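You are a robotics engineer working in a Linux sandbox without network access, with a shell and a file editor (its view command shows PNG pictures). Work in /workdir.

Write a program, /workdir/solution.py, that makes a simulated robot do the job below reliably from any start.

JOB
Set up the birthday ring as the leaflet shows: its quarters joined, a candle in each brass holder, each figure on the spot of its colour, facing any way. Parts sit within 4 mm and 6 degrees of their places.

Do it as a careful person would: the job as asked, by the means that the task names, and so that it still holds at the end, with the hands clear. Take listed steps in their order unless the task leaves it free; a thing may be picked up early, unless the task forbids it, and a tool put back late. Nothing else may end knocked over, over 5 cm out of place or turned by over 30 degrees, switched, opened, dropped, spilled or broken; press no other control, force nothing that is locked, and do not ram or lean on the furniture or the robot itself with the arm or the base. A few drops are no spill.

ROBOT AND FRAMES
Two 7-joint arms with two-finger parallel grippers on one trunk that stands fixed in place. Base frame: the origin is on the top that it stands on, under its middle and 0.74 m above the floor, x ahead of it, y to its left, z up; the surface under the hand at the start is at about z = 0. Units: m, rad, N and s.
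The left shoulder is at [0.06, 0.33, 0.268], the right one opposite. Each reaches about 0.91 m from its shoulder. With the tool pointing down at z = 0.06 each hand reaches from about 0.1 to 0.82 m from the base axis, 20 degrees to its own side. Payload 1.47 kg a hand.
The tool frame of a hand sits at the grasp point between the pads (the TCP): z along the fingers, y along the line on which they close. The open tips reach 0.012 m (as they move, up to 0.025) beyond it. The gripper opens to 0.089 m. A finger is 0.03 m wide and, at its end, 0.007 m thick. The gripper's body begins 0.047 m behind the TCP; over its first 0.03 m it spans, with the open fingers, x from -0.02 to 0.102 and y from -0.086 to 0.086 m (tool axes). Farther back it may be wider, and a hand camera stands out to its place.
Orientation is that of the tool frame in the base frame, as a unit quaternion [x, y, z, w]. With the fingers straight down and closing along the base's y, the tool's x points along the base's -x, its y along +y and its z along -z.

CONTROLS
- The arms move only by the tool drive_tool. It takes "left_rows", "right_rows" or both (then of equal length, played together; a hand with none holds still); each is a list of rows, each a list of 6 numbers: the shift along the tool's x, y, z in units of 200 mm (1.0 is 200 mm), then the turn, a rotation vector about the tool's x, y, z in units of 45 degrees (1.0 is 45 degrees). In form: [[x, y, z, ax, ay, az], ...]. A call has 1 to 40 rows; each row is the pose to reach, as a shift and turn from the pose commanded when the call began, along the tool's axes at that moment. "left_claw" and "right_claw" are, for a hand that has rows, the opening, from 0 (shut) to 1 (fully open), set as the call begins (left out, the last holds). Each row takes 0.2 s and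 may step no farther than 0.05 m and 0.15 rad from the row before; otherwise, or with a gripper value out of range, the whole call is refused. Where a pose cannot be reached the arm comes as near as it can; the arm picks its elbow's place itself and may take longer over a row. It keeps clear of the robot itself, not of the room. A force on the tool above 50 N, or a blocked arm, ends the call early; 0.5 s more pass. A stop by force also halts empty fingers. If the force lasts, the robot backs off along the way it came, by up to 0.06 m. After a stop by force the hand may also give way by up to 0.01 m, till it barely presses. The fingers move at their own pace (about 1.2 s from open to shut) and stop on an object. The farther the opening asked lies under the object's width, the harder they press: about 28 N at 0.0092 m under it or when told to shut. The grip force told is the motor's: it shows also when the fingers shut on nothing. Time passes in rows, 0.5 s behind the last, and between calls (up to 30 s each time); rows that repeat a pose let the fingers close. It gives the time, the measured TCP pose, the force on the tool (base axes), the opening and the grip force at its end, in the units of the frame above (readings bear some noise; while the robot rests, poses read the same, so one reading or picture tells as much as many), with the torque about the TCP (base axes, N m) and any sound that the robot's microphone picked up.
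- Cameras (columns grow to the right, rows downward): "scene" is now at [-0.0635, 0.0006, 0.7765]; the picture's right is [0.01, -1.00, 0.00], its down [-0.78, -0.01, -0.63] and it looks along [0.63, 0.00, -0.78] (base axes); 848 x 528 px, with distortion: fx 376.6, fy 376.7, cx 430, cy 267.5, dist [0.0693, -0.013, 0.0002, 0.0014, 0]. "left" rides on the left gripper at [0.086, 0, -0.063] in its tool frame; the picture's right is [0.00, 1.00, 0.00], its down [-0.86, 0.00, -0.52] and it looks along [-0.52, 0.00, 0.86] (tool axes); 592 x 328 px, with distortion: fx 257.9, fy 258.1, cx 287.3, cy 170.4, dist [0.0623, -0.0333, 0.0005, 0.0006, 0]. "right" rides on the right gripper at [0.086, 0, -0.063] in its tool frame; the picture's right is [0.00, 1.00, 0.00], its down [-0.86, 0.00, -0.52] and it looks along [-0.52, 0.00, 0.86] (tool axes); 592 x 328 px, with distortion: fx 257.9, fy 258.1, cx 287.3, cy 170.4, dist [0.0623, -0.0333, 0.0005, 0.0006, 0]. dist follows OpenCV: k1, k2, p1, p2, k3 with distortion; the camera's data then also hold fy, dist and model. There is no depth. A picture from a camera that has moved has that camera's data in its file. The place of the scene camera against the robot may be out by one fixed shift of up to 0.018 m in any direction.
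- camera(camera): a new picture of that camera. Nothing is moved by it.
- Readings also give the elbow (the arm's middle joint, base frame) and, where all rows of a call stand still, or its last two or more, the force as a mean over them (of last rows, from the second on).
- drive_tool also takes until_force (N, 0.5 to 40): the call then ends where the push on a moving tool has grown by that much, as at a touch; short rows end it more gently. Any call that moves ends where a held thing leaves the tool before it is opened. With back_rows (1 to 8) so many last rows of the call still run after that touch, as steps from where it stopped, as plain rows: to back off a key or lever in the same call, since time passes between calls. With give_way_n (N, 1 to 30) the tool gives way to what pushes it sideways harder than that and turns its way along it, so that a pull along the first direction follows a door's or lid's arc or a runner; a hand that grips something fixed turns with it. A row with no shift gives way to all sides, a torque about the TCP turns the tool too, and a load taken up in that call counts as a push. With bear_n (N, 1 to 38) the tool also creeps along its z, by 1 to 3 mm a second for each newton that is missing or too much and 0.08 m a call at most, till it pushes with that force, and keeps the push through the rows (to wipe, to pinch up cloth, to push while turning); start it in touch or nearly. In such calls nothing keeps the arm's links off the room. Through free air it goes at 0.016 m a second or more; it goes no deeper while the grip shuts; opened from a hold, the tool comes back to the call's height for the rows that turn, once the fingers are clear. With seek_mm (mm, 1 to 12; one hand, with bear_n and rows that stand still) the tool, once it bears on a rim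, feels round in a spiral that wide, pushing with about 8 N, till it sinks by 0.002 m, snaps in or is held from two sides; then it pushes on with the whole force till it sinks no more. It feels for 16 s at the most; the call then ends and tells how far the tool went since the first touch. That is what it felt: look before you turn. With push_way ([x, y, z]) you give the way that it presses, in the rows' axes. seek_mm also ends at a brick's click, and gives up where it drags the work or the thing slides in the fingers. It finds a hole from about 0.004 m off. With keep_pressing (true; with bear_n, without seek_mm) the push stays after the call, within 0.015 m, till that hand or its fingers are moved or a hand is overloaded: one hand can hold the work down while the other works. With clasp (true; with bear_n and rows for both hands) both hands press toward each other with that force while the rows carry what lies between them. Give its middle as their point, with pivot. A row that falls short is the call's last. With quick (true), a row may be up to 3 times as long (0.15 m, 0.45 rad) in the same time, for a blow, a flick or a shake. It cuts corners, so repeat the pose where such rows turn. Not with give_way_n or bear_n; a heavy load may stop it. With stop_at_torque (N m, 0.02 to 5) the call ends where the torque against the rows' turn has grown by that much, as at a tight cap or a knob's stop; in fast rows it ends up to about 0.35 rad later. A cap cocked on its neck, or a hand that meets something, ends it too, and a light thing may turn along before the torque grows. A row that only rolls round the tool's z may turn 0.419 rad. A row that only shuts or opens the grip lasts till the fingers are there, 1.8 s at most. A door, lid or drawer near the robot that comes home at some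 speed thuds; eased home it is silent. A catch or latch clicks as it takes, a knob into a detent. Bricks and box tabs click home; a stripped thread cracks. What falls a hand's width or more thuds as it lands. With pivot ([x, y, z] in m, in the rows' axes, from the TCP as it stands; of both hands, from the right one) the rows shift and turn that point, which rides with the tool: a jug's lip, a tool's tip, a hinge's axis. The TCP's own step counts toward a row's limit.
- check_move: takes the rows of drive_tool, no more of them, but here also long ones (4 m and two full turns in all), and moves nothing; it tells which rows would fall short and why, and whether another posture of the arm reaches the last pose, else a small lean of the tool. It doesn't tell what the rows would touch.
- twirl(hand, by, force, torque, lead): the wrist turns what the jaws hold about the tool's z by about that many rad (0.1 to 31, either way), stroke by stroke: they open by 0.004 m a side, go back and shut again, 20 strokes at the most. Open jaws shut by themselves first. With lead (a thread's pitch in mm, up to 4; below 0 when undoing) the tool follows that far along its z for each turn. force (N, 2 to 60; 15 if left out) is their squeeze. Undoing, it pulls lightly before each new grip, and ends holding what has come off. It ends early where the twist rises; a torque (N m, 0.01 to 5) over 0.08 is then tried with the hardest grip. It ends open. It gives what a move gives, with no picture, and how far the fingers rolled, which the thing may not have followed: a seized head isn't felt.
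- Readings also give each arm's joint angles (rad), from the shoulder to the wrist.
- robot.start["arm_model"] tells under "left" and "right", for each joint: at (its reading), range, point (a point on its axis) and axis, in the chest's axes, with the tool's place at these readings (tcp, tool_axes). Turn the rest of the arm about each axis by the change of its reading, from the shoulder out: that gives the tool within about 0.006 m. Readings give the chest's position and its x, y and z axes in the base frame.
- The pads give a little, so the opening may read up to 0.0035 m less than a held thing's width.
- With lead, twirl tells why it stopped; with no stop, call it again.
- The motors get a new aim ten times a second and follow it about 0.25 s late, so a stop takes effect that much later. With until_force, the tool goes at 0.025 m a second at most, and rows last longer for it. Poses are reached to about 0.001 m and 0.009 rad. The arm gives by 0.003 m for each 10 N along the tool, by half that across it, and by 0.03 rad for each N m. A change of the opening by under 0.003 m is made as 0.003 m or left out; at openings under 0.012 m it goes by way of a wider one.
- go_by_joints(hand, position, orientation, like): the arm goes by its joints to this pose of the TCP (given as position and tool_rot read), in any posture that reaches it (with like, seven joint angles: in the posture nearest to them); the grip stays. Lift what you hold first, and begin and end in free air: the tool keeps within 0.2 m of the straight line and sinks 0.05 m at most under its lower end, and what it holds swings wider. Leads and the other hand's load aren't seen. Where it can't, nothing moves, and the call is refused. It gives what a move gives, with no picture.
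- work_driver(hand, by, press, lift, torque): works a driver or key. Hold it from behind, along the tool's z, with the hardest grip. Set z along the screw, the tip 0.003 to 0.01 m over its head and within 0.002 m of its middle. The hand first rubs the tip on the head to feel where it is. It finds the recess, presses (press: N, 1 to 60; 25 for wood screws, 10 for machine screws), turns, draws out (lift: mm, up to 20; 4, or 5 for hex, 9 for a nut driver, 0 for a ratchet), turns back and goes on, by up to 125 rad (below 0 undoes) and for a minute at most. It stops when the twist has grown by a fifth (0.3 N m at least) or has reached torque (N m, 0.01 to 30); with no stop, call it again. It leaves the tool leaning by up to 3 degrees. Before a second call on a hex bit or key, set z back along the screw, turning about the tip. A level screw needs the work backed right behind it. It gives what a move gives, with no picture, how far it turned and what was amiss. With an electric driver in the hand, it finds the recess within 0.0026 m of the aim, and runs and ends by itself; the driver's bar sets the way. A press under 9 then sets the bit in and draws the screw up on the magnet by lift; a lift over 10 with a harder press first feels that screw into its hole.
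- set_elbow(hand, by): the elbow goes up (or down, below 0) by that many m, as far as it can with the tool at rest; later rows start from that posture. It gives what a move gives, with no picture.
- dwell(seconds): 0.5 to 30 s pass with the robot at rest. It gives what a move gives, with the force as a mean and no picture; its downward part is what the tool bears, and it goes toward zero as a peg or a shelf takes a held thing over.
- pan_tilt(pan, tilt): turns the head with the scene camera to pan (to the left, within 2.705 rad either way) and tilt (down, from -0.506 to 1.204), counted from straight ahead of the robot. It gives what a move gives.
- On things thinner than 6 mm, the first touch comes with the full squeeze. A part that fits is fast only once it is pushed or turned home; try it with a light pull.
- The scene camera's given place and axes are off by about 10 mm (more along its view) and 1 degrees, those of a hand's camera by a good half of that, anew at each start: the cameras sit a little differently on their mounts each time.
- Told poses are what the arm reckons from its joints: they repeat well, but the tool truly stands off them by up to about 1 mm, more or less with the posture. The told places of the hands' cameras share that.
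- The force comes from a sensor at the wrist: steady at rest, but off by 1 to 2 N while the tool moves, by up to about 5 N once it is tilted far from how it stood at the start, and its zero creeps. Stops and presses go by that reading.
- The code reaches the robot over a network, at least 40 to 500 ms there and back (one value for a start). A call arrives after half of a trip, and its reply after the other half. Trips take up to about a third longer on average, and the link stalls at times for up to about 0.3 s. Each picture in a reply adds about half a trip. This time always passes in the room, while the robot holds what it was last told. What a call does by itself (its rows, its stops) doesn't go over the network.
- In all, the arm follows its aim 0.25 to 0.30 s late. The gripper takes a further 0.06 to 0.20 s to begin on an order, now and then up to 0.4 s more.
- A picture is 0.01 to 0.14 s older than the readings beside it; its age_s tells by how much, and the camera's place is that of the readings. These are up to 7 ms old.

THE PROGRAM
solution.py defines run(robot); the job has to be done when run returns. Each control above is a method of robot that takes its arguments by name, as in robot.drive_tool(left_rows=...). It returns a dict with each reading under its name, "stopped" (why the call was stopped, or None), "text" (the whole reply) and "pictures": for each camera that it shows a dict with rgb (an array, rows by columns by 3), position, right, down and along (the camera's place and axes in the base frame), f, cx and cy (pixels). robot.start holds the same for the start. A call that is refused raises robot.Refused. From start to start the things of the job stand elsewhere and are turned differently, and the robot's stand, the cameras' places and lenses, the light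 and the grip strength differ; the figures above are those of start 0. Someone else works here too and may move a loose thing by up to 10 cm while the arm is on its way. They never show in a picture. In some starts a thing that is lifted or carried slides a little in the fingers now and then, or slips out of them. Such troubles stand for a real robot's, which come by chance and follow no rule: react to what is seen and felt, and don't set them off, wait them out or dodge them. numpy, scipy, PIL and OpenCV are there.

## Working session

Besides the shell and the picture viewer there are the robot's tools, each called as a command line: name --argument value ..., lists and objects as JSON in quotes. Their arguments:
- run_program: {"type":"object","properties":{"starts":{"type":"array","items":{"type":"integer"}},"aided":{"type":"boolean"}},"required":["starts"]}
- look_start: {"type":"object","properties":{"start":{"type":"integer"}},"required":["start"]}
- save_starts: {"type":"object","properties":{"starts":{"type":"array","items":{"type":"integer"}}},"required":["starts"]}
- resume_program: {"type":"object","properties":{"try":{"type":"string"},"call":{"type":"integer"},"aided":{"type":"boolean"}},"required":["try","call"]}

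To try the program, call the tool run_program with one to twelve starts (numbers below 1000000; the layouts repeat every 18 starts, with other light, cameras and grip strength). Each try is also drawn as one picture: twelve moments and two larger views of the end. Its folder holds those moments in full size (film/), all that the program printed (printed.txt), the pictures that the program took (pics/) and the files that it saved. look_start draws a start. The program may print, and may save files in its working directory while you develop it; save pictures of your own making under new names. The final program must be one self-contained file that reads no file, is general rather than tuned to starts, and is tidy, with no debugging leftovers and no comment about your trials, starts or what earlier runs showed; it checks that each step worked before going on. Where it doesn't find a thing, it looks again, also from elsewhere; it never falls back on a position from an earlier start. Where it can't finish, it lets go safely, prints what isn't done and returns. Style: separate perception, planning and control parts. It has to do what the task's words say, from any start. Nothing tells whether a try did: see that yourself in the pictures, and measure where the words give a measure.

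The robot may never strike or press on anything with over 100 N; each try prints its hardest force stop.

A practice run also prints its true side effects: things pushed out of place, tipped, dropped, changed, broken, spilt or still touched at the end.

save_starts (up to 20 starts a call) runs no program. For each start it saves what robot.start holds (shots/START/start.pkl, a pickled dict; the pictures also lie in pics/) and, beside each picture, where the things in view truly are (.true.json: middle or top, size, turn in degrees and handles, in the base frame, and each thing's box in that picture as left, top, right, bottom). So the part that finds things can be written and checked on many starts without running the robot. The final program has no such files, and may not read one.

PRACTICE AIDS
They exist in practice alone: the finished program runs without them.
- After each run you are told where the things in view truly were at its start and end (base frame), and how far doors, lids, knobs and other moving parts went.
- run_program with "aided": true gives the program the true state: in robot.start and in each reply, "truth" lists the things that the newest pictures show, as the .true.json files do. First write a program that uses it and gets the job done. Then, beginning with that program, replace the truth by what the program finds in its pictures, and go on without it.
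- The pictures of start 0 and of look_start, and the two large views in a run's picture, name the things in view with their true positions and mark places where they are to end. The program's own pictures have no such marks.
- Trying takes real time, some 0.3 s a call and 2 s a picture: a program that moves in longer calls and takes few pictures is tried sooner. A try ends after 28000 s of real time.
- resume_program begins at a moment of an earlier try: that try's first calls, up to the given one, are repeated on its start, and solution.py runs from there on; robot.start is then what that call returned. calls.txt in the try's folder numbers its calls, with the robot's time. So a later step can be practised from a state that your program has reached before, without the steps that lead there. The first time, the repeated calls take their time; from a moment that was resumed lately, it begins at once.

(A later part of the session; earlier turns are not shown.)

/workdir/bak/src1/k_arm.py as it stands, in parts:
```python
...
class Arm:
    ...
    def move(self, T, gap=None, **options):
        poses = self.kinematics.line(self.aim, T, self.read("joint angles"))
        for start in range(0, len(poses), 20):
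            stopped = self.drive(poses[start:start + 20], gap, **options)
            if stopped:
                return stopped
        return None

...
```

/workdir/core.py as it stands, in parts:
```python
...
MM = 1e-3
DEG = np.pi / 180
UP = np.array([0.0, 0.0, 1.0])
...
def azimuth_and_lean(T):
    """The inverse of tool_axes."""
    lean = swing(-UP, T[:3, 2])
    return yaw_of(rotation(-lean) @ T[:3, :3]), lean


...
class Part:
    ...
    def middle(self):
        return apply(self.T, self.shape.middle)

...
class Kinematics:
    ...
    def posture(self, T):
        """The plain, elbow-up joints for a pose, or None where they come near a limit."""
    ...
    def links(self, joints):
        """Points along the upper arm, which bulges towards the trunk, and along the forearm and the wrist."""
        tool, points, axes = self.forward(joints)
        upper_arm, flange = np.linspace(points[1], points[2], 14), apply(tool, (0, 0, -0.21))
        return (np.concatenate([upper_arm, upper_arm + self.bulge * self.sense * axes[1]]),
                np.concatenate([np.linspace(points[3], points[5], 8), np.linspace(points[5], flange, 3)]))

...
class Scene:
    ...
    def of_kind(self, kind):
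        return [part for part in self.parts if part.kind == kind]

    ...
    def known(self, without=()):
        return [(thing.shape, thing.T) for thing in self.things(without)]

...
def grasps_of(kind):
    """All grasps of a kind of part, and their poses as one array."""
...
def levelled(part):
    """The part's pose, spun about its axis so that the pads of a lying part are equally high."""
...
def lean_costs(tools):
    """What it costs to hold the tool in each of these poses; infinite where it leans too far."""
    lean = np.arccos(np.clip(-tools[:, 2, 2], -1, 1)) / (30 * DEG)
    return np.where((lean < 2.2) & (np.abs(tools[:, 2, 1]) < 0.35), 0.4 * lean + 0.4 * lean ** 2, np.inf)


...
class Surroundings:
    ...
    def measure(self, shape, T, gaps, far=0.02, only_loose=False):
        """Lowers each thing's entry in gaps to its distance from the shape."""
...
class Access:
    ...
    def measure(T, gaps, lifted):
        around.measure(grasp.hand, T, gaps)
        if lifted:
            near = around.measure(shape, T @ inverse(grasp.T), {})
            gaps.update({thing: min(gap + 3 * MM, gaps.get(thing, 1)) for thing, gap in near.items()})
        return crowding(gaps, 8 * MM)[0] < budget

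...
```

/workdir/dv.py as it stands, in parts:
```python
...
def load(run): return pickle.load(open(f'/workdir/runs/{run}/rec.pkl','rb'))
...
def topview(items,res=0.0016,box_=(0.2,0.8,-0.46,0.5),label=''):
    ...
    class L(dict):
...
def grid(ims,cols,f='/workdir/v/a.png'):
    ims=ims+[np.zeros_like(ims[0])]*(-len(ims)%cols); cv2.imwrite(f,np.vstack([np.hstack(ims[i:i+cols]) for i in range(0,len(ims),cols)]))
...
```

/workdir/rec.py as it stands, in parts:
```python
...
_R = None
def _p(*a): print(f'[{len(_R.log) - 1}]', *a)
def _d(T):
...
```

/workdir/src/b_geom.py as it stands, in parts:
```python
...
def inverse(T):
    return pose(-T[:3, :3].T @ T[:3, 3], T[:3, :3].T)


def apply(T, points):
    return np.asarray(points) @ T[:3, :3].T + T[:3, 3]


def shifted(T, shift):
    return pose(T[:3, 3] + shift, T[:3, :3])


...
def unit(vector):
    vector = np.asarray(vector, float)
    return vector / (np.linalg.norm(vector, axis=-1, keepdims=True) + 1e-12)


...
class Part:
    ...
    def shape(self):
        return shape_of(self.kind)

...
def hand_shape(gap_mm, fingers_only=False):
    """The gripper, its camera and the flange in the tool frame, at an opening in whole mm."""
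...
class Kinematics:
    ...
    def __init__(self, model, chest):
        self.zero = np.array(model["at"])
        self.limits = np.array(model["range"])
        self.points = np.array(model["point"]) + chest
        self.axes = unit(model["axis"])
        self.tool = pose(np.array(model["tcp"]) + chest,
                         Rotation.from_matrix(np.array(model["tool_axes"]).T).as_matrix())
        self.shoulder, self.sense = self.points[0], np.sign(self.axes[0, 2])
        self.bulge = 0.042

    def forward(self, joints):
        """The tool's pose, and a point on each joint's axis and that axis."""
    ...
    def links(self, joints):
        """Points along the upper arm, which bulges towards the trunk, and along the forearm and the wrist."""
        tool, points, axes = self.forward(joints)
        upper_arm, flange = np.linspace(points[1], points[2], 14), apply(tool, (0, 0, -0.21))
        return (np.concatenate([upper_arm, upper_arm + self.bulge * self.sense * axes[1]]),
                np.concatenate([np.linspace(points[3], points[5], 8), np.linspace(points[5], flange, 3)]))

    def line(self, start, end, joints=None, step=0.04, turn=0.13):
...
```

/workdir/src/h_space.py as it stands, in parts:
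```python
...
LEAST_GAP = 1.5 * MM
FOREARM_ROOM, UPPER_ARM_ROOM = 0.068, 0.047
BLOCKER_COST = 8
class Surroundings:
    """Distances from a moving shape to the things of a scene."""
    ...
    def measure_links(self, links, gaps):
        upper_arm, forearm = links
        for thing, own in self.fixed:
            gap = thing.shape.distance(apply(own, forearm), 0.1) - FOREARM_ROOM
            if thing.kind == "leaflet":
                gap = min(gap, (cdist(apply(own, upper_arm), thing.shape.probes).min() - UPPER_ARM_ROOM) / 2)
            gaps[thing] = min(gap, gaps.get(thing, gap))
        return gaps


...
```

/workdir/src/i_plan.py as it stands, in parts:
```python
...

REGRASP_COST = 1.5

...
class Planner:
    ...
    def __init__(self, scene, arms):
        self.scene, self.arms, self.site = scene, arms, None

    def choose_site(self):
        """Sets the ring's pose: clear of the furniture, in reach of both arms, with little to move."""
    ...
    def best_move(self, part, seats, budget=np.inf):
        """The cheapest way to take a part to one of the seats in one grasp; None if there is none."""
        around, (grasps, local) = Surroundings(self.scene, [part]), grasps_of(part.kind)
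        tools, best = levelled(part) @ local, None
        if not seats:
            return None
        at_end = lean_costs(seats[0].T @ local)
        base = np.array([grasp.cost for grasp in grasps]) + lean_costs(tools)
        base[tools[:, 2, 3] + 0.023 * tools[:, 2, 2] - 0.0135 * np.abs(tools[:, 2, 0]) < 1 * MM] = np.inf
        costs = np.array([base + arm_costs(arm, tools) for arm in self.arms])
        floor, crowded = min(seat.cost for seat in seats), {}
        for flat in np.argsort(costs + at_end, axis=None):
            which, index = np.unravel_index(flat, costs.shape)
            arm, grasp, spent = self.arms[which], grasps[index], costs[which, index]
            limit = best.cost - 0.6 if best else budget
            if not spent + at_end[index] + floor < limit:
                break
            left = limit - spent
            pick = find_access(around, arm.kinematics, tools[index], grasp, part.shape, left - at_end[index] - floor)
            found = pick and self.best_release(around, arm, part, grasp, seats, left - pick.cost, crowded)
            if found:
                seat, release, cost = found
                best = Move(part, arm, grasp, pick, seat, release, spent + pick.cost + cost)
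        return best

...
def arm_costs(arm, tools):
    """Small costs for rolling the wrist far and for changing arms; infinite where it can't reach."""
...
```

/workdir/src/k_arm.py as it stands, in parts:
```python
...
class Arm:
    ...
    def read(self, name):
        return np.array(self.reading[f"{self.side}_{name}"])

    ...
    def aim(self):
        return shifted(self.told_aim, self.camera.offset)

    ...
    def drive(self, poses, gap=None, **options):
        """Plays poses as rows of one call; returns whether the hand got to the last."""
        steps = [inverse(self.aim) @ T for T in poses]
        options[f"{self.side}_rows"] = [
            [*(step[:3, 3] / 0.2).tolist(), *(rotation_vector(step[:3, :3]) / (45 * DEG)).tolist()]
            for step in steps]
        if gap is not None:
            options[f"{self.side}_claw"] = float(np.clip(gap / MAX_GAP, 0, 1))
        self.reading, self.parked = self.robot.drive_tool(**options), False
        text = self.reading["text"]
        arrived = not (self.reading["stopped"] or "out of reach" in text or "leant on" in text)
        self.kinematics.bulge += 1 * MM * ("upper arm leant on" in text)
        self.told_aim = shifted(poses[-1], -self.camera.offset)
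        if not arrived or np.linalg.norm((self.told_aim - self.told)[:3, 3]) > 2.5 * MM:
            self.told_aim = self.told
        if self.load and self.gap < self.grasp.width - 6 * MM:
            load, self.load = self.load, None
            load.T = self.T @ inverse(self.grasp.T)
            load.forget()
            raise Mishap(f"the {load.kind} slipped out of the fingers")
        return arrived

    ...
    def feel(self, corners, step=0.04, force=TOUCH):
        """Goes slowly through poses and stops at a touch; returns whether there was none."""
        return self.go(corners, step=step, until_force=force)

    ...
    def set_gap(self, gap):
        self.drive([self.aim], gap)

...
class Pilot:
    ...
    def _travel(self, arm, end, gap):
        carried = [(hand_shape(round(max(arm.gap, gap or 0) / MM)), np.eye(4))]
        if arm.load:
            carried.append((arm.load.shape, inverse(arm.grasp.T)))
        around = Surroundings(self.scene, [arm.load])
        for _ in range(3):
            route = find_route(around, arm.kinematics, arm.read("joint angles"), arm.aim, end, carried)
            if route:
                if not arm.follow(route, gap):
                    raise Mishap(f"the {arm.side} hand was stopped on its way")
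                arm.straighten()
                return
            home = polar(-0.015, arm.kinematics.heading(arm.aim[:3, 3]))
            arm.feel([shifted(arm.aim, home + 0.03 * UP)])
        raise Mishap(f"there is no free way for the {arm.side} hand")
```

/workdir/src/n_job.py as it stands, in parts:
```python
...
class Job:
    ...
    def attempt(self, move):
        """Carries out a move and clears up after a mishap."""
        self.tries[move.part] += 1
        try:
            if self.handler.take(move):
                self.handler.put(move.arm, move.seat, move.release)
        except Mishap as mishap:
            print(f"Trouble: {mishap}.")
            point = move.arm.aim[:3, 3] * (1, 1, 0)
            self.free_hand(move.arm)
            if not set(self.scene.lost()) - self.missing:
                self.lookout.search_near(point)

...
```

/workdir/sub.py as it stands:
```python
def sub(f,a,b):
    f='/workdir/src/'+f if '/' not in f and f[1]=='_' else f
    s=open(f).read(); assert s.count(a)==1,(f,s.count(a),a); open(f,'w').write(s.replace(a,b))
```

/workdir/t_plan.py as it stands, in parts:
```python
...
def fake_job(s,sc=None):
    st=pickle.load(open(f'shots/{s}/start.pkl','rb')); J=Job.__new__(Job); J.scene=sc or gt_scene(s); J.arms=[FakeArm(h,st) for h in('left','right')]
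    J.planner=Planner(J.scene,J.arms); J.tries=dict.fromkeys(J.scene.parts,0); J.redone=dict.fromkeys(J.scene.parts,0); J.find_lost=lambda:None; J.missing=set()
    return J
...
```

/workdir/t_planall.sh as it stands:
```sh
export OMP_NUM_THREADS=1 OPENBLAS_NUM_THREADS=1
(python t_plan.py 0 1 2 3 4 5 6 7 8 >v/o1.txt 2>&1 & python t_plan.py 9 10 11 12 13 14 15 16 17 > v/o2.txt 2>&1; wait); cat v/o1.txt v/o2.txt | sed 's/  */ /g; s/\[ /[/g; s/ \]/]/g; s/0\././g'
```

```bash
cd /workdir && cat sub.py && cat > /tmp/e1.py <<'EOF'
import sys; sys.path.insert(0,'/workdir')
from sub import sub
sub('b_geom.py','''        self.bulge = 0.042
''','''        self.girth = 0.024
''')
sub('b_geom.py','''        """Points along the upper arm, which bulges towards the trunk, and along the forearm and the wrist."""
        tool, points, axes = self.forward(joints)
        upper_arm, flange = np.linspace(points[1], points[2], 14), apply(tool, (0, 0, -0.21))
        return (np.concatenate([upper_arm, upper_arm + self.bulge * self.sense * axes[1]]),
                np.concatenate([np.linspace(points[3], points[5], 8), np.linspace(points[5], flange, 3)]))
''','''        """Balls that hold the upper arm, which bulges towards the trunk, and points along forearm and wrist."""
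        tool, points, axes = self.forward(joints)
        along, flange = np.linspace(0.02, 0.28, 14), apply(tool, (0, 0, -0.21))
        line = points[1] + np.outer(along, unit(points[2] - points[1]))
        balls = [np.c_[line + inward * self.sense * axes[1], self.girth + 0.37 * np.minimum(along, 0.12)]
                 for inward in (0.045, 0.07)]
        return (np.concatenate(balls),
                np.concatenate([np.linspace(points[3], points[5], 8), np.linspace(points[5], flange, 3)]))
''')
sub('h_space.py','FOREARM_ROOM, UPPER_ARM_ROOM = 0.068, 0.047','FOREARM_ROOM = 0.068')
sub('h_space.py','''                gap = min(gap, (cdist(apply(own, upper_arm), thing.shape.probes).min() - UPPER_ARM_ROOM) / 2)
''','''                apart = cdist(apply(own, upper_arm[:, :3]), thing.shape.probes) - upper_arm[:, 3:]
                gap = min(gap, apart.min() / 2)
''')
sub('k_arm.py','self.kinematics.bulge += 1 * MM * ("upper arm leant on" in text)','self.kinematics.girth += 2 * MM * ("upper arm leant on" in text)')
sub('k_arm.py','''        carried = [(hand_shape(round(max(arm.gap, gap or 0) / MM)), np.eye(4))]
        if arm.load:
            carried.append((arm.load.shape, inverse(arm.grasp.T)))
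        around = Surroundings(self.scene, [arm.load])
        for _ in range(3):
            route''','''        around = Surroundings(self.scene, [arm.load])
        for _ in range(3):
            carried = [(hand_shape(round(max(arm.gap, gap or 0) / MM)), np.eye(4))]
            if arm.load:
                carried.append((arm.load.shape, inverse(arm.grasp.T)))
            route''')
sub('k_arm.py','''            arm.feel([shifted(arm.aim, home + 0.03 * UP)])
''','''            arm.feel([shifted(arm.aim, home + 0.03 * UP)])
            if gap and gap < arm.gap:
                arm.set_gap(gap)
''')
sub('i_plan.py','''        self.scene, self.arms, self.site = scene, arms, None
''','''        self.scene, self.arms, self.site = scene, arms, None
        self.failed_picks = []
''')
sub('i_plan.py','''        costs = np.array([base + arm_costs(arm, tools) for arm in self.arms])
''','''        for failed in self.failed_picks:
            base += FAILURE_COST * (np.abs((tools - failed) * (1, 1, 1, 20)).max((1, 2)) < 0.4)
        costs = np.array([base + arm_costs(arm, tools) for arm in self.arms])
''')
sub('i_plan.py','REGRASP_COST = 1.5','REGRASP_COST, FAILURE_COST = 1.5, 1.0')
sub('n_job.py','''            point = move.arm.aim[:3, 3] * (1, 1, 0)
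''','''            self.planner.failed_picks.append(move.pick.way[0])
            point = move.arm.aim[:3, 3] * (1, 1, 0)
''')
EOF
python /tmp/e1.py && sed -i '/UPPER_ARM_ROOM/d' t_plan.py && python - <<'EOF'
import re
s=open('/workdir/rec.py').read()
s=s.replace("def _p(*a): print(f'[{len(_R.log) - 1}]', *a)","_LOG = open('log.txt', 'w')\nimport builtins as _b\ndef print(*a): _b.print(*a); _b.print(*a, file=_LOG, flush=True)\ndef _p(*a): _b.print(f'[{len(_R.log) - 1}]', *a, file=_LOG, flush=True)")
open('/workdir/rec.py','w').write(s)
EOF
cat build.py replay.py; python build.py rec.py; sed -n '/^\[19[0-9]\]/,/^\[26[0-9]\]/p' runs/013_start23/printed.txt | cut -c1-220 | head -80
```

```text
def sub(f,a,b):
    f='/workdir/src/'+f if '/' not in f and f[1]=='_' else f
    s=open(f).read(); assert s.count(a)==1,(f,s.count(a),a); open(f,'w').write(s.replace(a,b))
"""python build.py [extra.py ...] [RUN:CALL] : concatenates src/*.py (and extras; RUN:CALL embeds a snapshot to resume from)"""
import sys,glob,pickle,base64
core=''.join(open(f).read() for f in sorted(glob.glob('/workdir/src/*.py')))
open('/workdir/core.py','w').write(core)
extra=''
for a in sys.argv[1:]:
    if ':' in a:
        run,call=a.split(':'); snaps=pickle.load(open(f'/workdir/runs/{run}/snaps.pkl','rb'))
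        snap=[s for s in snaps if s['call']==int(call)][0]
        extra+=f"import base64\n_STATE = _pickle.loads(base64.b64decode({base64.b64encode(pickle.dumps(snap))!r}))\n"
    else: extra+=open(a).read()
open('/workdir/solution.py','w').write(core+extra)
"""python replay.py RUN : feeds a run's recorded replies to the present solution.py"""
import sys,pickle,cv2,numpy as np
from pv import picmap
class Done(BaseException): pass
class Replay:
    replay=True
    class Refused(Exception): pass
    def __init__(s,run,upto=10**6): s.log=pickle.load(open(f'/workdir/runs/{run}/rec.pkl','rb')); s.i=sum(e is None for e in s.log); s.start=s.log[s.i][2]; s.upto=upto; s.pics=picmap(run)
    def __getattr__(s,name):
        def call(**kw):
            if name=='dwell' and s.log[s.i][0]=='start' and s.i: return s.start
            s.i+=1
            if s.i>=min(len(s.log),s.upto) or s.log[s.i][0]!=name: print('replay ends at',s.i); raise Done
            if isinstance(s.log[s.i][2],str): raise s.Refused(s.log[s.i][2])
            r=s.log[s.i][2]
            if name=='camera': r=dict(r,pictures={c:dict(p,rgb=cv2.imread(s.pics[s.i])[:,:,::-1]) for c,p in r['pictures'].items()})
            return r
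        return call
def replay(run,upto=10**6,quiet=False,file='/workdir/solution.py'):
    import types,io,contextlib
    m=types.ModuleType('sol'); sys.modules['sol']=m; exec(compile(open(file).read(),file,'exec'),m.__dict__)
    init=m.Job.__init__
    def keep(job,robot): init(job,robot); m.JOB=job
    m.Job.__init__=keep
    with contextlib.redirect_stdout(io.StringIO() if quiet else sys.stdout):
        try: m.run(Replay(run,upto))
        except Done: pass
    return m
if __name__=='__main__': replay(sys.argv[1],*map(int,sys.argv[2:]))
[192]     held (-0.5 -0.1 -0.0)(-0.0 -0.1 0.0) 0.86
[194]     press give_way_n (0.3 -0.2 -17.7) 0.5deg F(-1.0 0.7 4.9)
[194]     lower -0.4 of 14 gap 0.012 off (1.1 0.6)
[197]     refit candle (1.0 0.8 -0.0)(0.2 -0.4 -0.1) 0.78
[197] MOVE holder l c2.7 (g0.0 p1.5 r0.1) w21 [0.422 0.409 0.039] az-55 lean21 -> [0.461 0.094 0.046] az-61 lean20 FINAL t=439
[199]     refit holder (0.1 -0.0 -0.0)(0.5 -1.6 -0.4) 0.79
[203]     held (-5.2 0.0 1.8)(-0.6 0.3 0.3) 0.58
[207]     held (-0.2 -0.4 0.0)(0.5 0.3 -0.0) 0.68
[207]     refit red (0.3 -1.0 1.1)(-0.1 -0.1 0.0) 0.95
[209]     held (0.4 -0.1 -0.2)(0.3 0.4 -0.0) 0.69
[209]     refit red (-0.2 0.3 -0.0)(0.0 0.0 0.0) 0.95
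[211]     press give_way_n (1.8 0.2 -4.9) 0.3deg F(0.8 -0.2 3.9)
[211]     lower 11.9 of 14 gap 0.0207 off (-3.7 0.4)
[213]     held (-0.1 0.1 -0.0)(-0.2 0.6 0.0) 0.68
[213]     refit red (0.2 -0.1 -0.2)(0.0 0.0 -0.0) 0.95
[215]     press give_way_n (3.1 0.0 -5.8) 0.3deg F(0.4 -0.3 3.9)
[216]     !! stopped in row 2 (left hand): it sank and bears again, or is held from two sides; the commanded pose is now the measured one
[216]     press seek_mm (-1.1 -0.9 -7.0) 0.7deg F(-0.1 0.5 0.9)
[216]     lower 5.0 of 14 gap 0.0207 off (-4.8 -1.3)
[218]     held (0.3 -0.0 -0.1)(-0.2 0.4 0.1) 0.70
[218]     refit red (2.2 -1.5 0.5)(-0.0 -0.0 -0.2) 0.95
[220]     held (-0.0 -0.0 0.0)(-0.1 0.4 0.1) 0.69
[220]     refit red (0.1 0.5 -0.1)(0.0 0.0 0.1) 0.95
[222]     press give_way_n (2.1 0.2 -6.4) 0.7deg F(0.1 0.3 4.5)
[222]     lower 11.6 of 14 gap 0.0207 off (-4.0 0.3)
[224]     held (-0.2 0.0 0.1)(0.1 0.2 -0.0) 0.68
[224]     refit red (-0.2 -0.2 -0.2)(0.0 0.0 0.0) 0.95
[226]     press give_way_n (2.1 -0.1 -5.6) 0.2deg F(0.4 -0.4 3.1)
[227]     !! stopped in row 2 (left hand): it sank and bears again, or is held from two sides; the commanded pose is now the measured one
[227]     press seek_mm (-1.7 0.3 -7.3) 1.4deg F(0.1 0.7 0.9)
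[227]     lower 4.5 of 14 gap 0.0207 off (-6.1 -0.4)
[229]     held (-0.7 -0.1 0.3)(-0.2 0.2 0.1) 0.68
[229]     refit red (0.1 0.0 0.0)(-0.0 0.0 -0.0) 0.95
[231]     held (0.0 -0.1 0.0)(0.1 0.3 0.0) 0.69
[231]     refit red (-0.1 0.1 0.2)(-0.0 -0.0 -0.0) 0.95
[233]     press give_way_n (2.2 -0.6 -5.4) 0.3deg F(0.5 -0.2 3.8)
[233]     lower 11.1 of 14 gap 0.0207 off (-3.7 0.3)
[235]     held (-0.2 -0.0 0.1)(-0.2 0.2 0.1) 0.68
[235]     refit red (0.3 -0.1 -0.3)(0.0 -0.0 0.0) 0.96
[237]     press give_way_n (2.7 0.1 -6.7) 0.2deg F(0.3 0.2 4.4)
[238]     !! stopped in row 2 (left hand): it sank and bears again, or is held from two sides; the commanded pose is now the measured one
[238]     press seek_mm (-3.3 -1.9 -6.2) 0.5deg F(0.2 0.6 0.9)
[238]     lower 5.0 of 14 gap 0.0207 off (-6.5 -2.2)
Trouble: the holder does not go in.
[243]     held (-1.3 -0.1 0.6)(-0.0 -0.2 0.1) 0.62
[245]     lower -3.4 of 0 gap 0.0207 off (1.0 0.9)
[248]     refit holder (6.7 -3.7 -0.1)(0.2 0.1 -2.3) 0.89
[257]     refit blue (3.5 -1.6 -0.7)(-0.1 0.2 -1.6) 0.91
[257]     refit red (2.6 -0.1 -0.7)(-0.1 -0.0 -0.6) 0.94
[257]     refit holder (0.5 0.2 -0.2)(0.1 0.9 -2.0) 0.89
[257]     refit candle (0.4 0.1 1.0)(-0.1 -0.2 -2.4) 0.84
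[257]     misfit (86.6 -5.9 1.1)
[257] MOVE holder l c0.3 (g0.0 p0.0 r0.2) w21 [0.387 0.136 0.041] az-34 lean1 -> [0.464 0.097 0.047] az-62 lean0 FINAL t=572
[259]     refit holder (0.3 -0.1 -0.0)(-0.2 -1.0 1.1) 0.85
[263]     held (0.2 -0.3 0.0)(0.3 -1.2 0.0) 0.81
```

```bash
cd /workdir && time bash t_planall.sh
```

```text
== start 0 site [.502 .002] 30
 candle l c.4 (g.0 p.0 r.0) w12 [.441 .37 .071] az1 lean0 -> [.663 .362 .073] az-2 lean0 tilt0H 13 8 1.2s
 moves 21 9s
== start 1 site [.458 .014] 45
 boat l c7.1 (g2.4 p.1 r.0) w40 [.531 .098 .029] az-80 lean35 -> [.621 .075 .029] az15 lean60 tilt0 18 24 .1s
 heart l c7.1 (g2.9 p.1 r.0) w38 [.449 .093 .029] az67 lean46 -> [.614 -.039 .056] az105 lean50 tilt0 16 20 .1s
 moves 22 3s
== start 2 site [.49 -.002] 0
 house r c7.6 (g2.9 p.1 r.0) w37 [.495 .086 .029] az60 lean47 -> [.64 .078 .049] az-90 lean50 tilt0 17 26 .1s
 moves 21 2s
== start 3 site [.498 -.01] 60
 moves 20 2s
== start 4 site [.482 -.002] 0
 holder l c6.7 (g.6 p.8 r.0) w21 [.666 .438 .033] az88 lean6 -> [.587 .1 .034] az-0 lean3 tilt77 16 15 4.5s
 holder l c3.2 (g.0 p.1 r.1) w21 [.593 .1 .03] az-0 lean17 -> [.604 .096 .032] az15 lean60 tilt0 5 15 .1s
 moves 22 7s
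== start 5 site [.486 .002] 150
 candle l c.8 (g.0 p.0 r.0) w12 [.448 .378 .072] az3 lean0 -> [.67 .316 .073] az-0 lean0 tilt0H 14 8 1.4s
 moves 21 8s
== start 6 site [.486 .002] 0
 holder l c3.9 (g.0 p.1 r.0) w21 [.637 .126 .03] az-101 lean16 -> [.624 .096 .032] az15 lean60 tilt0 18 25 .1s
 boat l c6.8 (g2.4 p.1 r.1) w40 [.471 .11 .029] az90 lean45 -> [.575 -.201 .042] az105 lean50 tilt0 21 22 .2s
 moves 22 3s
== start 7 site [.474 -.002] 0
 moves 18 STUCK ['holder', 'candle'] 67s
== start 8 site [.462 .026] 45
 heart l c11.5 (g2.9 p.1 r.1) w38 [.524 .126 .027] az-79 lean4 -> [.632 .08 .028] az180 lean5 tilt95 14 17 1.1s
 heart l c6.2 (g2.4 p.2 r.0) w38 [.615 .08 .027] az-0 lean45 -> [.63 .083 .053] az-120 lean50 tilt0 33 25 .1s
 moves 22 5s
== start 9 site [.466 .006] 30
 moves 15 STUCK ['green', 'boat', 'fish', 'holder', 'candle'] 16s
== start 10 site [.47 .002] 0
 holder l c5.7 (g.0 p.5 r.0) w21 [.679 .124 .028] az-93 lean8 -> [.465 .075 .031] az-45 lean3 tilt77 16 10 8.0s
 holder l c3.2 (g.0 p.1 r.0) w21 [.469 .071 .03] az-45 lean17 -> [.612 -.066 .032] az-60 lean60 tilt0 5 15 5.1s
 house l c6.8 (g2.9 p.1 r.0) w37 [.558 .073 .029] az55 lean46 -> [.609 .081 .049] az-120 lean50 tilt0 32 27 4.4s
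 lighthouse l c.8 (g.0 p.0 r.0) w12 [.597 .316 .062] az-90 lean0 -> [.38 .32 .056] az0 lean0 tilt0 13 15 5.7s
 holder l c9.0 (g1.2 p1.9 r.0) w21 [.57 .437 .036] az-86 lean34 -> [.457 .083 .036] az-45 lean33 tilt77 19 11 4.4s
 holder l c3.6 (g.6 p.2 r.0) w21 [.445 .095 .029] az-45 lean37 -> [.387 .148 .039] az-60 lean40 tilt0 12 15 .2s
 moves 26 33s
== start 11 site [.498 .006] 15
 holder l c4.2 (g.0 p.3 r.0) w21 [.646 .124 .03] az-90 lean15 -> [.626 .092 .032] az30 lean60 tilt0 17 26 .1s
 moves 21 4s
== start 12 site [.454 .006] 0
 candle l c.5 (g.0 p.1 r.0) w12 [.399 .379 .072] az3 lean0 -> [.547 .255 .073] az-15 lean0 tilt0H 9 7 .9s
 moves 16 STUCK ['green', 'boat', 'fish', 'holder', 'candle'] 12s
== start 13 site [.53 .03] 45
 holder l c1.2 (g.0 p.1 r.0) w21 [.663 .074 .041] az-21 lean1 -> [.38 .12 .041] az-30 lean0 tilt0 13 10 1.0s
 candle l c.5 (g.0 p.1 r.0) w12 [.449 .379 .073] az2 lean0 -> [.671 .317 .073] az-0 lean0 tilt0H 9 8 .4s
 moves 22 5s
== start 14 site [.49 .002] 15
 moves 20 2s
== start 15 site [.486 -.006] 15
 moves 20 2s
== start 16 site [.486 .002] 0
 holder l c8.9 (g1.2 p1.6 r.2) w21 [.636 .43 .032] az-85 lean15 -> [.486 .102 .032] az-42 lean15 tilt77 17 29 6.6s
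 holder l c3.5 (g.0 p.1 r.0) w21 [.471 .109 .03] az135 lean17 -> [.606 -.092 .032] az-30 lean60 tilt0 30 31 1.3s
 house l c9.5 (g2.3 p.4 r.0) w37 [.686 .095 .029] az-70 lean5 -> [.629 .08 .029] az180 lean5 tilt95 15 18 1.1s
 house l c6.1 (g2.4 p.2 r.0) w37 [.622 .08 .028] az-0 lean45 -> [.63 .083 .046] az-120 lean50 tilt0 33 25 .1s
 moves 24 13s
== start 17 site [.498 -.002] 30
 moves 20 2s
real	1m46.323s
user	3m12.707s
sys	0m0.343s
```

```bash
cd /workdir && cat > t22.py <<'EOF'
from t_plan import *
ims=[]
for s,kind in ((7,'holder'),(9,'green'),(12,'green')):
    J=fake_job(s); sc=J.scene; L=sc.furniture['leaflet']; P=apply(L.T,L.shape.probes)
    ims.append(topview([(sc.furniture['table'].shape,sc.furniture['table'].T)]+sc.known(),box_=(0.05,0.8,-0.46,0.5),res=0.002,label=str(s)))
    print(s,'leaflet top corners',apply(L.T,[(-.15,-.215,.27),(-.15,.215,.27)]).round(3).tolist())
    for part in sc.of_kind(kind):
        grasps,local=grasps_of(kind); tools=levelled(part)@local; base=np.array([g.cost for g in grasps])+lean_costs(tools); rows=[]
        for a in J.arms:
            c=base+arm_costs(a,tools)
            for i in np.flatnonzero(np.isfinite(c))[:600]:
                j=a.kinematics.posture(tools[i])
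                if j is None: continue
                b=a.kinematics.links(j)[0]; D=cdist(b[:,:3],P)-b[:,3:]; _,p,ax=a.kinematics.forward(j); cc=P[D.min(0).argmin()]-p[1]
                u=unit(p[2]-p[1]); v=ax[1]*a.kinematics.sense; w=np.cross(u,v); w*=np.sign(w[2])
                g=Surroundings(sc,[part]).measure(grasps[i].hand,tools[i],{}); t=min(g,key=g.get)
                rows.append((round(D.min()*1000),a.side,round(c[i],1),round(np.linalg.norm(azimuth_and_lean(tools[i])[1])/DEG),(np.array([cc@u,cc@v,cc@w])*1000).round(),j[:4].round(2),t.kind,round(g[t]*1000)))
        if rows and min(r[0] for r in rows if r[3]<12)<10:
            print(' ',kind,part.middle.round(3))
            for r in sorted([r for r in rows if r[-1]>1],key=lambda r:-r[0])[:6]: print('   ',*r)
grid(ims,3)
EOF
python t22.py
```

```text
7 leaflet top corners [[0.155, -0.175, 0.27], [0.111, 0.252, 0.27]]
  holder [0.709 0.164 0.014]
    14 left 3.7 50 [ 56.  40. -62.] [ 0.55  0.71 -0.26  1.79] peg board 3
    13 left 3.1 50 [ 56.  40. -62.] [ 0.55  0.71 -0.27  1.78] peg board 3
    12 left 2.6 40 [ 53.  48. -59.] [ 0.44  0.7  -0.19  1.77] peg board 3
    12 left 3.2 40 [ 52.  48. -60.] [ 0.44  0.69 -0.18  1.77] peg board 4
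    12 left 2.7 30 [ 48.  57. -56.] [ 0.33  0.68 -0.11  1.81] boat 5
    11 left 2.1 30 [ 48.  57. -55.] [ 0.33  0.69 -0.11  1.81] boat 5
  holder [0.712 0.331 0.014]
    2 left 1.8 20 [ 36.  75. -41.] [ 0.05  0.68 -0.03  1.73] peg board 4
    2 left 2.4 20 [ 36.  75. -41.] [ 0.05  0.68 -0.03  1.74] peg board 5
    1 left 1.7 20 [ 38.  74. -42.] [ 0.07  0.71 -0.04  1.67] peg board 2
    1 left 2.3 20 [ 38.  74. -42.] [ 0.07  0.7  -0.04  1.67] peg board 2
    0 left 1.8 20 [ 32.  79. -36.] [-0.04  0.68  0.03  1.76] peg board 7
    0 left 2.4 20 [ 31.  79. -36.] [-0.04  0.67  0.03  1.76] peg board 7
  holder [0.72  0.388 0.009]
    -4 left 1.5 21 [ 31.  82. -31.] [-0.1   0.74  0.01  1.72] table 4
    -4 left 1.5 21 [ 30.  82. -32.] [-0.1   0.71  0.01  1.77] table 3
    -4 left 2.1 21 [ 30.  82. -31.] [-0.1   0.73  0.01  1.72] table 7
    -4 left 1.9 31 [ 29.  83. -30.] [-0.12  0.71  0.05  1.88] table 4
    -4 left 2.5 31 [ 28.  83. -30.] [-0.12  0.71  0.05  1.88] table 6
    -5 left 1.8 11 [ 31.  82. -31.] [-0.09  0.75  0.    1.61] table 3
  holder [0.664 0.252 0.02 ]
    20 left 3.1 39 [ 39.  57. -62.] [ 0.32  0.54 -0.23  2.  ] heart 3
    20 left 3.1 39 [ 40.  57. -61.] [ 0.33  0.55 -0.13  1.97] house 3
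    18 left 3.0 39 [ 44.  54. -61.] [ 0.37  0.6  -0.1   1.86] peg board 3
    16 left 2.7 29 [ 36.  64. -57.] [ 0.22  0.53 -0.11  2.01] peg board 3
    16 left 2.6 29 [ 38.  62. -58.] [ 0.26  0.55 -0.09  1.94] boat 2
    15 left 2.6 29 [ 41.  60. -58.] [ 0.29  0.59 -0.07  1.84] peg board 3
9 leaflet top corners [[0.154, -0.255, 0.27], [0.109, 0.173, 0.27]]Traceback (most recent call last):
  File "/workdir/t22.py", line 18, in <module>
    if rows and min(r[0] for r in rows if r[3]<12)<10:
                ~~~^^^^^^^^^^^^^^^^^^^^^^^^^^^^^^^
ValueError: min() iterable argument is empty
```

View /workdir/v/a.png

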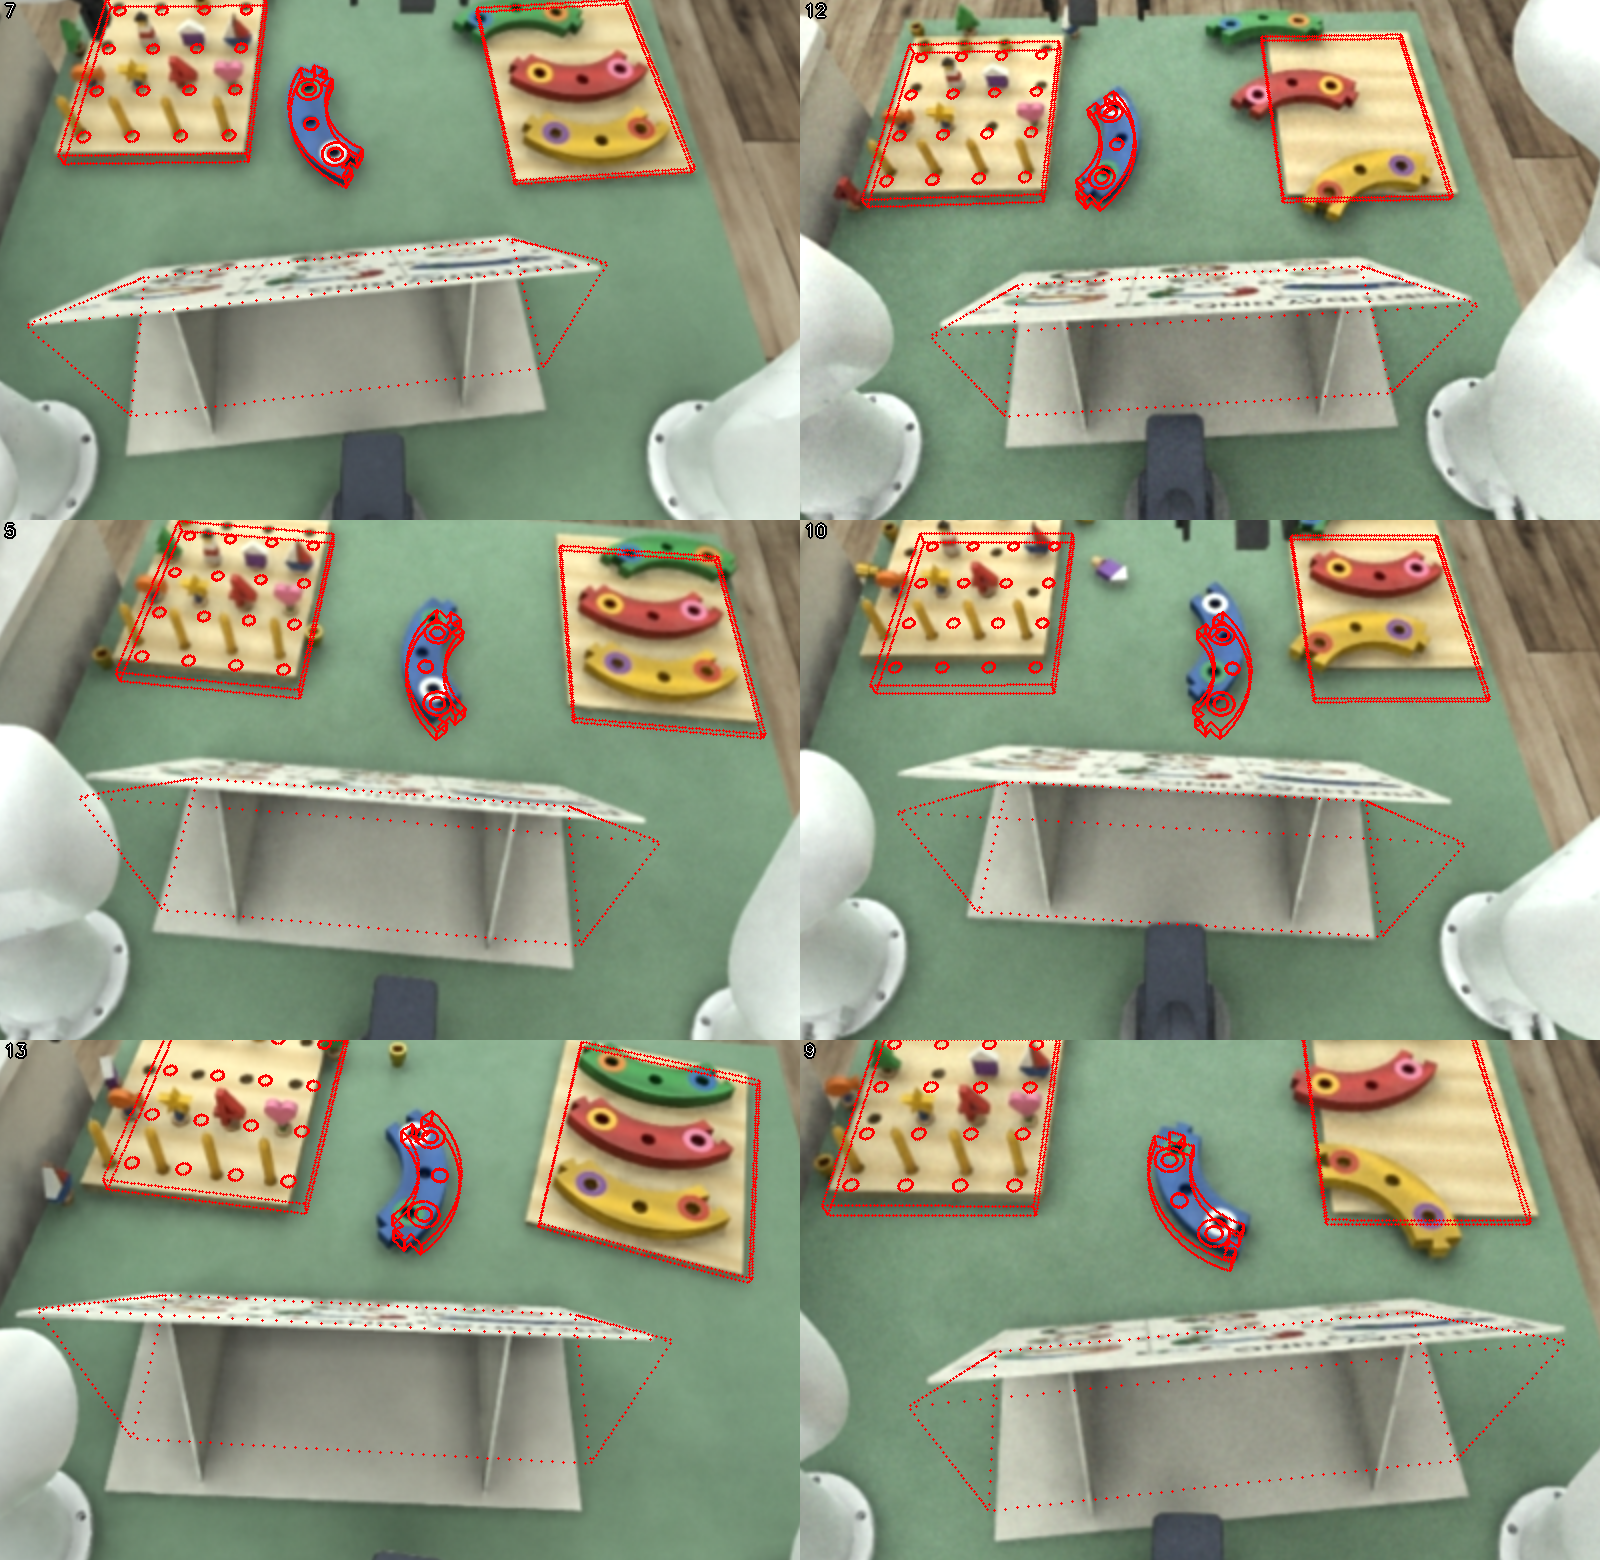

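```bash
cd /workdir && sed -i 's/if rows and min(r\[0\] for r in rows if r\[3\]<12)<10:/if rows and max(r[0] for r in rows)<14:/' t22.py && python t22.py; grep -h "leant" runs/012*/printed.txt | head -30; ls runs | tail -20; cat x_arm.py | head -60
```

```text
7 leaflet top corners [[0.155, -0.175, 0.27], [0.111, 0.252, 0.27]]
9 leaflet top corners [[0.154, -0.255, 0.27], [0.109, 0.173, 0.27]]
  green [ 0.719 -0.241  0.017]
    -10 right 3.4 20 [ 79.  80. -45.] [-0.04  1.03  0.01  1.04] table 3
    -10 right 3.5 20 [ 79.  80. -45.] [-0.04  1.03  0.01  1.04] table 3
    -15 right 3.8 27 [104.  42. -51.] [ 0.36  1.1  -0.03  0.95] table 3
    -15 right 3.8 27 [104.  42. -51.] [ 0.36  1.1  -0.03  0.94] table 3
    -17 right 2.8 13 [ 86.  74. -41.] [0.01 1.1  0.01 0.89] table 3
    -17 right 2.9 13 [ 86.  74. -41.] [0.01 1.1  0.01 0.89] table 3
12 leaflet top corners [[0.115, -0.246, 0.27], [0.106, 0.184, 0.27]]
  green [ 0.661 -0.153  0.018]
    -1 right 3.2 28 [ 43.  83. -40.] [0.03 0.78 0.04 1.52] table 2
    -1 right 3.3 28 [ 43.  83. -40.] [0.03 0.78 0.04 1.52] table 2
    -2 right 2.3 20 [ 48.  78. -42.] [0.1  0.82 0.01 1.42] table 2
    -2 right 2.4 20 [ 48.  78. -42.] [0.1  0.82 0.01 1.42] table 2
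    -2 right 2.9 20 [ 48.  78. -42.] [0.1  0.82 0.01 1.42] table 4
    -2 right 3.0 20 [ 48.  78. -42.] [0.1  0.82 0.01 1.42] table 4
[64]     !! the right upper arm leant on something, up to 26 N
[65]     !! the right upper arm leant on something, up to 25 N
[83]     !! the right upper arm leant on something, up to 23 N
[84]     !! the right upper arm leant on something, up to 24 N
[96]     !! the right upper arm leant on something, up to 13 N
[97]     !! the right upper arm leant on something, up to 12 N
[57]     !! the left upper arm leant on something, up to 12 N
[58]     !! the left upper arm leant on something, up to 12 N
[84]     !! the left upper arm leant on something, up to 18 N
[85]     !! the left upper arm leant on something, up to 19 N
[108]     !! the left upper arm leant on something, up to 10 N
[109]     !! the left upper arm leant on something, up to 10 N
[131]     !! the left upper arm leant on something, up to 10 N
[132]     !! the left upper arm leant on something, up to 15 N
008_start14
008_start15
008_start16
008_start17
008_start7
008_start9
009_start3
010_start3
011_start14
011_start17
012_start12
012_start13
012_start7
012_start9
013_start19
013_start22
013_start23
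013_start24
013_start28
013_start31

_LAY={(0.3904, -0.0304, 0.3311, 0.3619, 0.2889, 0.3155): ('left', [[0.9948, -0.10188, -0.0, 0.28206], [0.10188, 0.9948, 0.0, 0.05389], [0.0, -0.0, 1.0, 0.0], [0.0, 0.0, 0.0, 1.0]]), (0.51, -0.0932, 0.2513, 0.3994, 0.3831, 0.2926): ('left', [[0.99612, -0.088, -0.0, 0.31839], [0.088, 0.99612, 0.0, 0.0806], [0.0, -0.0, 1.0, 0.0], [0.0, 0.0, 0.0, 1.0]]), (0.4561, 0.0776, 0.2687, 0.453, 0.4608, 0.304): ('right', [[0.99974, -0.02286, -0.0, 0.26051], [0.02286, 0.99974, -0.0, -0.02714], [0.0, 0.0, 1.0, 0.0], [0.0, 0.0, 0.0, 1.0]]), (0.4619, -0.0241, 0.3359, 0.4846, 0.4467, 0.2526): ('right', [[0.99456, -0.10417, -0.0, 0.28094], [0.10417, 0.99456, -0.0, -0.02514], [0.0, 0.0, 1.0, 0.0], [0.0, 0.0, 0.0, 1.0]]), (0.5549, -0.0835, 0.27, 0.4856, 0.4449, 0.3207): ('left', [[0.99957, -0.02916, -0.0, 0.30368], [0.02916, 0.99957, 0.0, 0.05213], [0.0, -0.0, 1.0, 0.0], [0.0, 0.0, 0.0, 1.0]]), (0.4622, 0.0136, 0.3202, 0.3395, 0.3141, 0.3518): ('left', [[0.99096, -0.13416, -0.0, 0.31785], [0.13416, 0.99096, 0.0, 0.06573], [0.0, -0.0, 1.0, 0.0], [0.0, 0.0, 0.0, 1.0]])}
def _exp(job):
    st=_R.start; key=np.array(list(st['right_position'])+list(st['left_position']))
    side,T=_LAY[min(_LAY,key=lambda k:np.linalg.norm(np.array(k)-key))]; P=apply(np.array(T),shape_of('leaflet').probes)
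    left,right=job.pilot.arms
    left.go([pose((0.42, 0.27, 0.32), tool_axes(90 * DEG * np.sign(left.read("joint angles")[6]))),PARKING['left']]); right.go([PARKING['right']])
    a=left if side=='left' else right; k=a.kinematics; m=1 if side=='left' else -1
    def est(): return cdist(k.links(a.read('joint angles'))[0],P).min()
    for h in (-45,-35,-25,-15,-5):
        at=lambda r,z: pose(np.r_[k.shoulder[:2],z]+polar(r,m*h*DEG),tool_axes(m*h*DEG))
        a.go([at(0.45,0.25),at(0.45,0.15)]); a.straighten(); r=0.45
        while r<0.69:
            r+=0.03 if est()>0.088 else 0.008
            ok=a.go([at(r,0.15)],step=0.004 if est()<0.088 else 0.03)
            if 'leant' in a.reading['text'] or not ok: break
        _p('RES',side,h,round(r,3),'leant' in a.reading['text'],round(est(),4),a.read('joint angles').tolist())
        a.go([at(0.45,0.15)])
Job.build=_exp
Job.finish=lambda job:None
```

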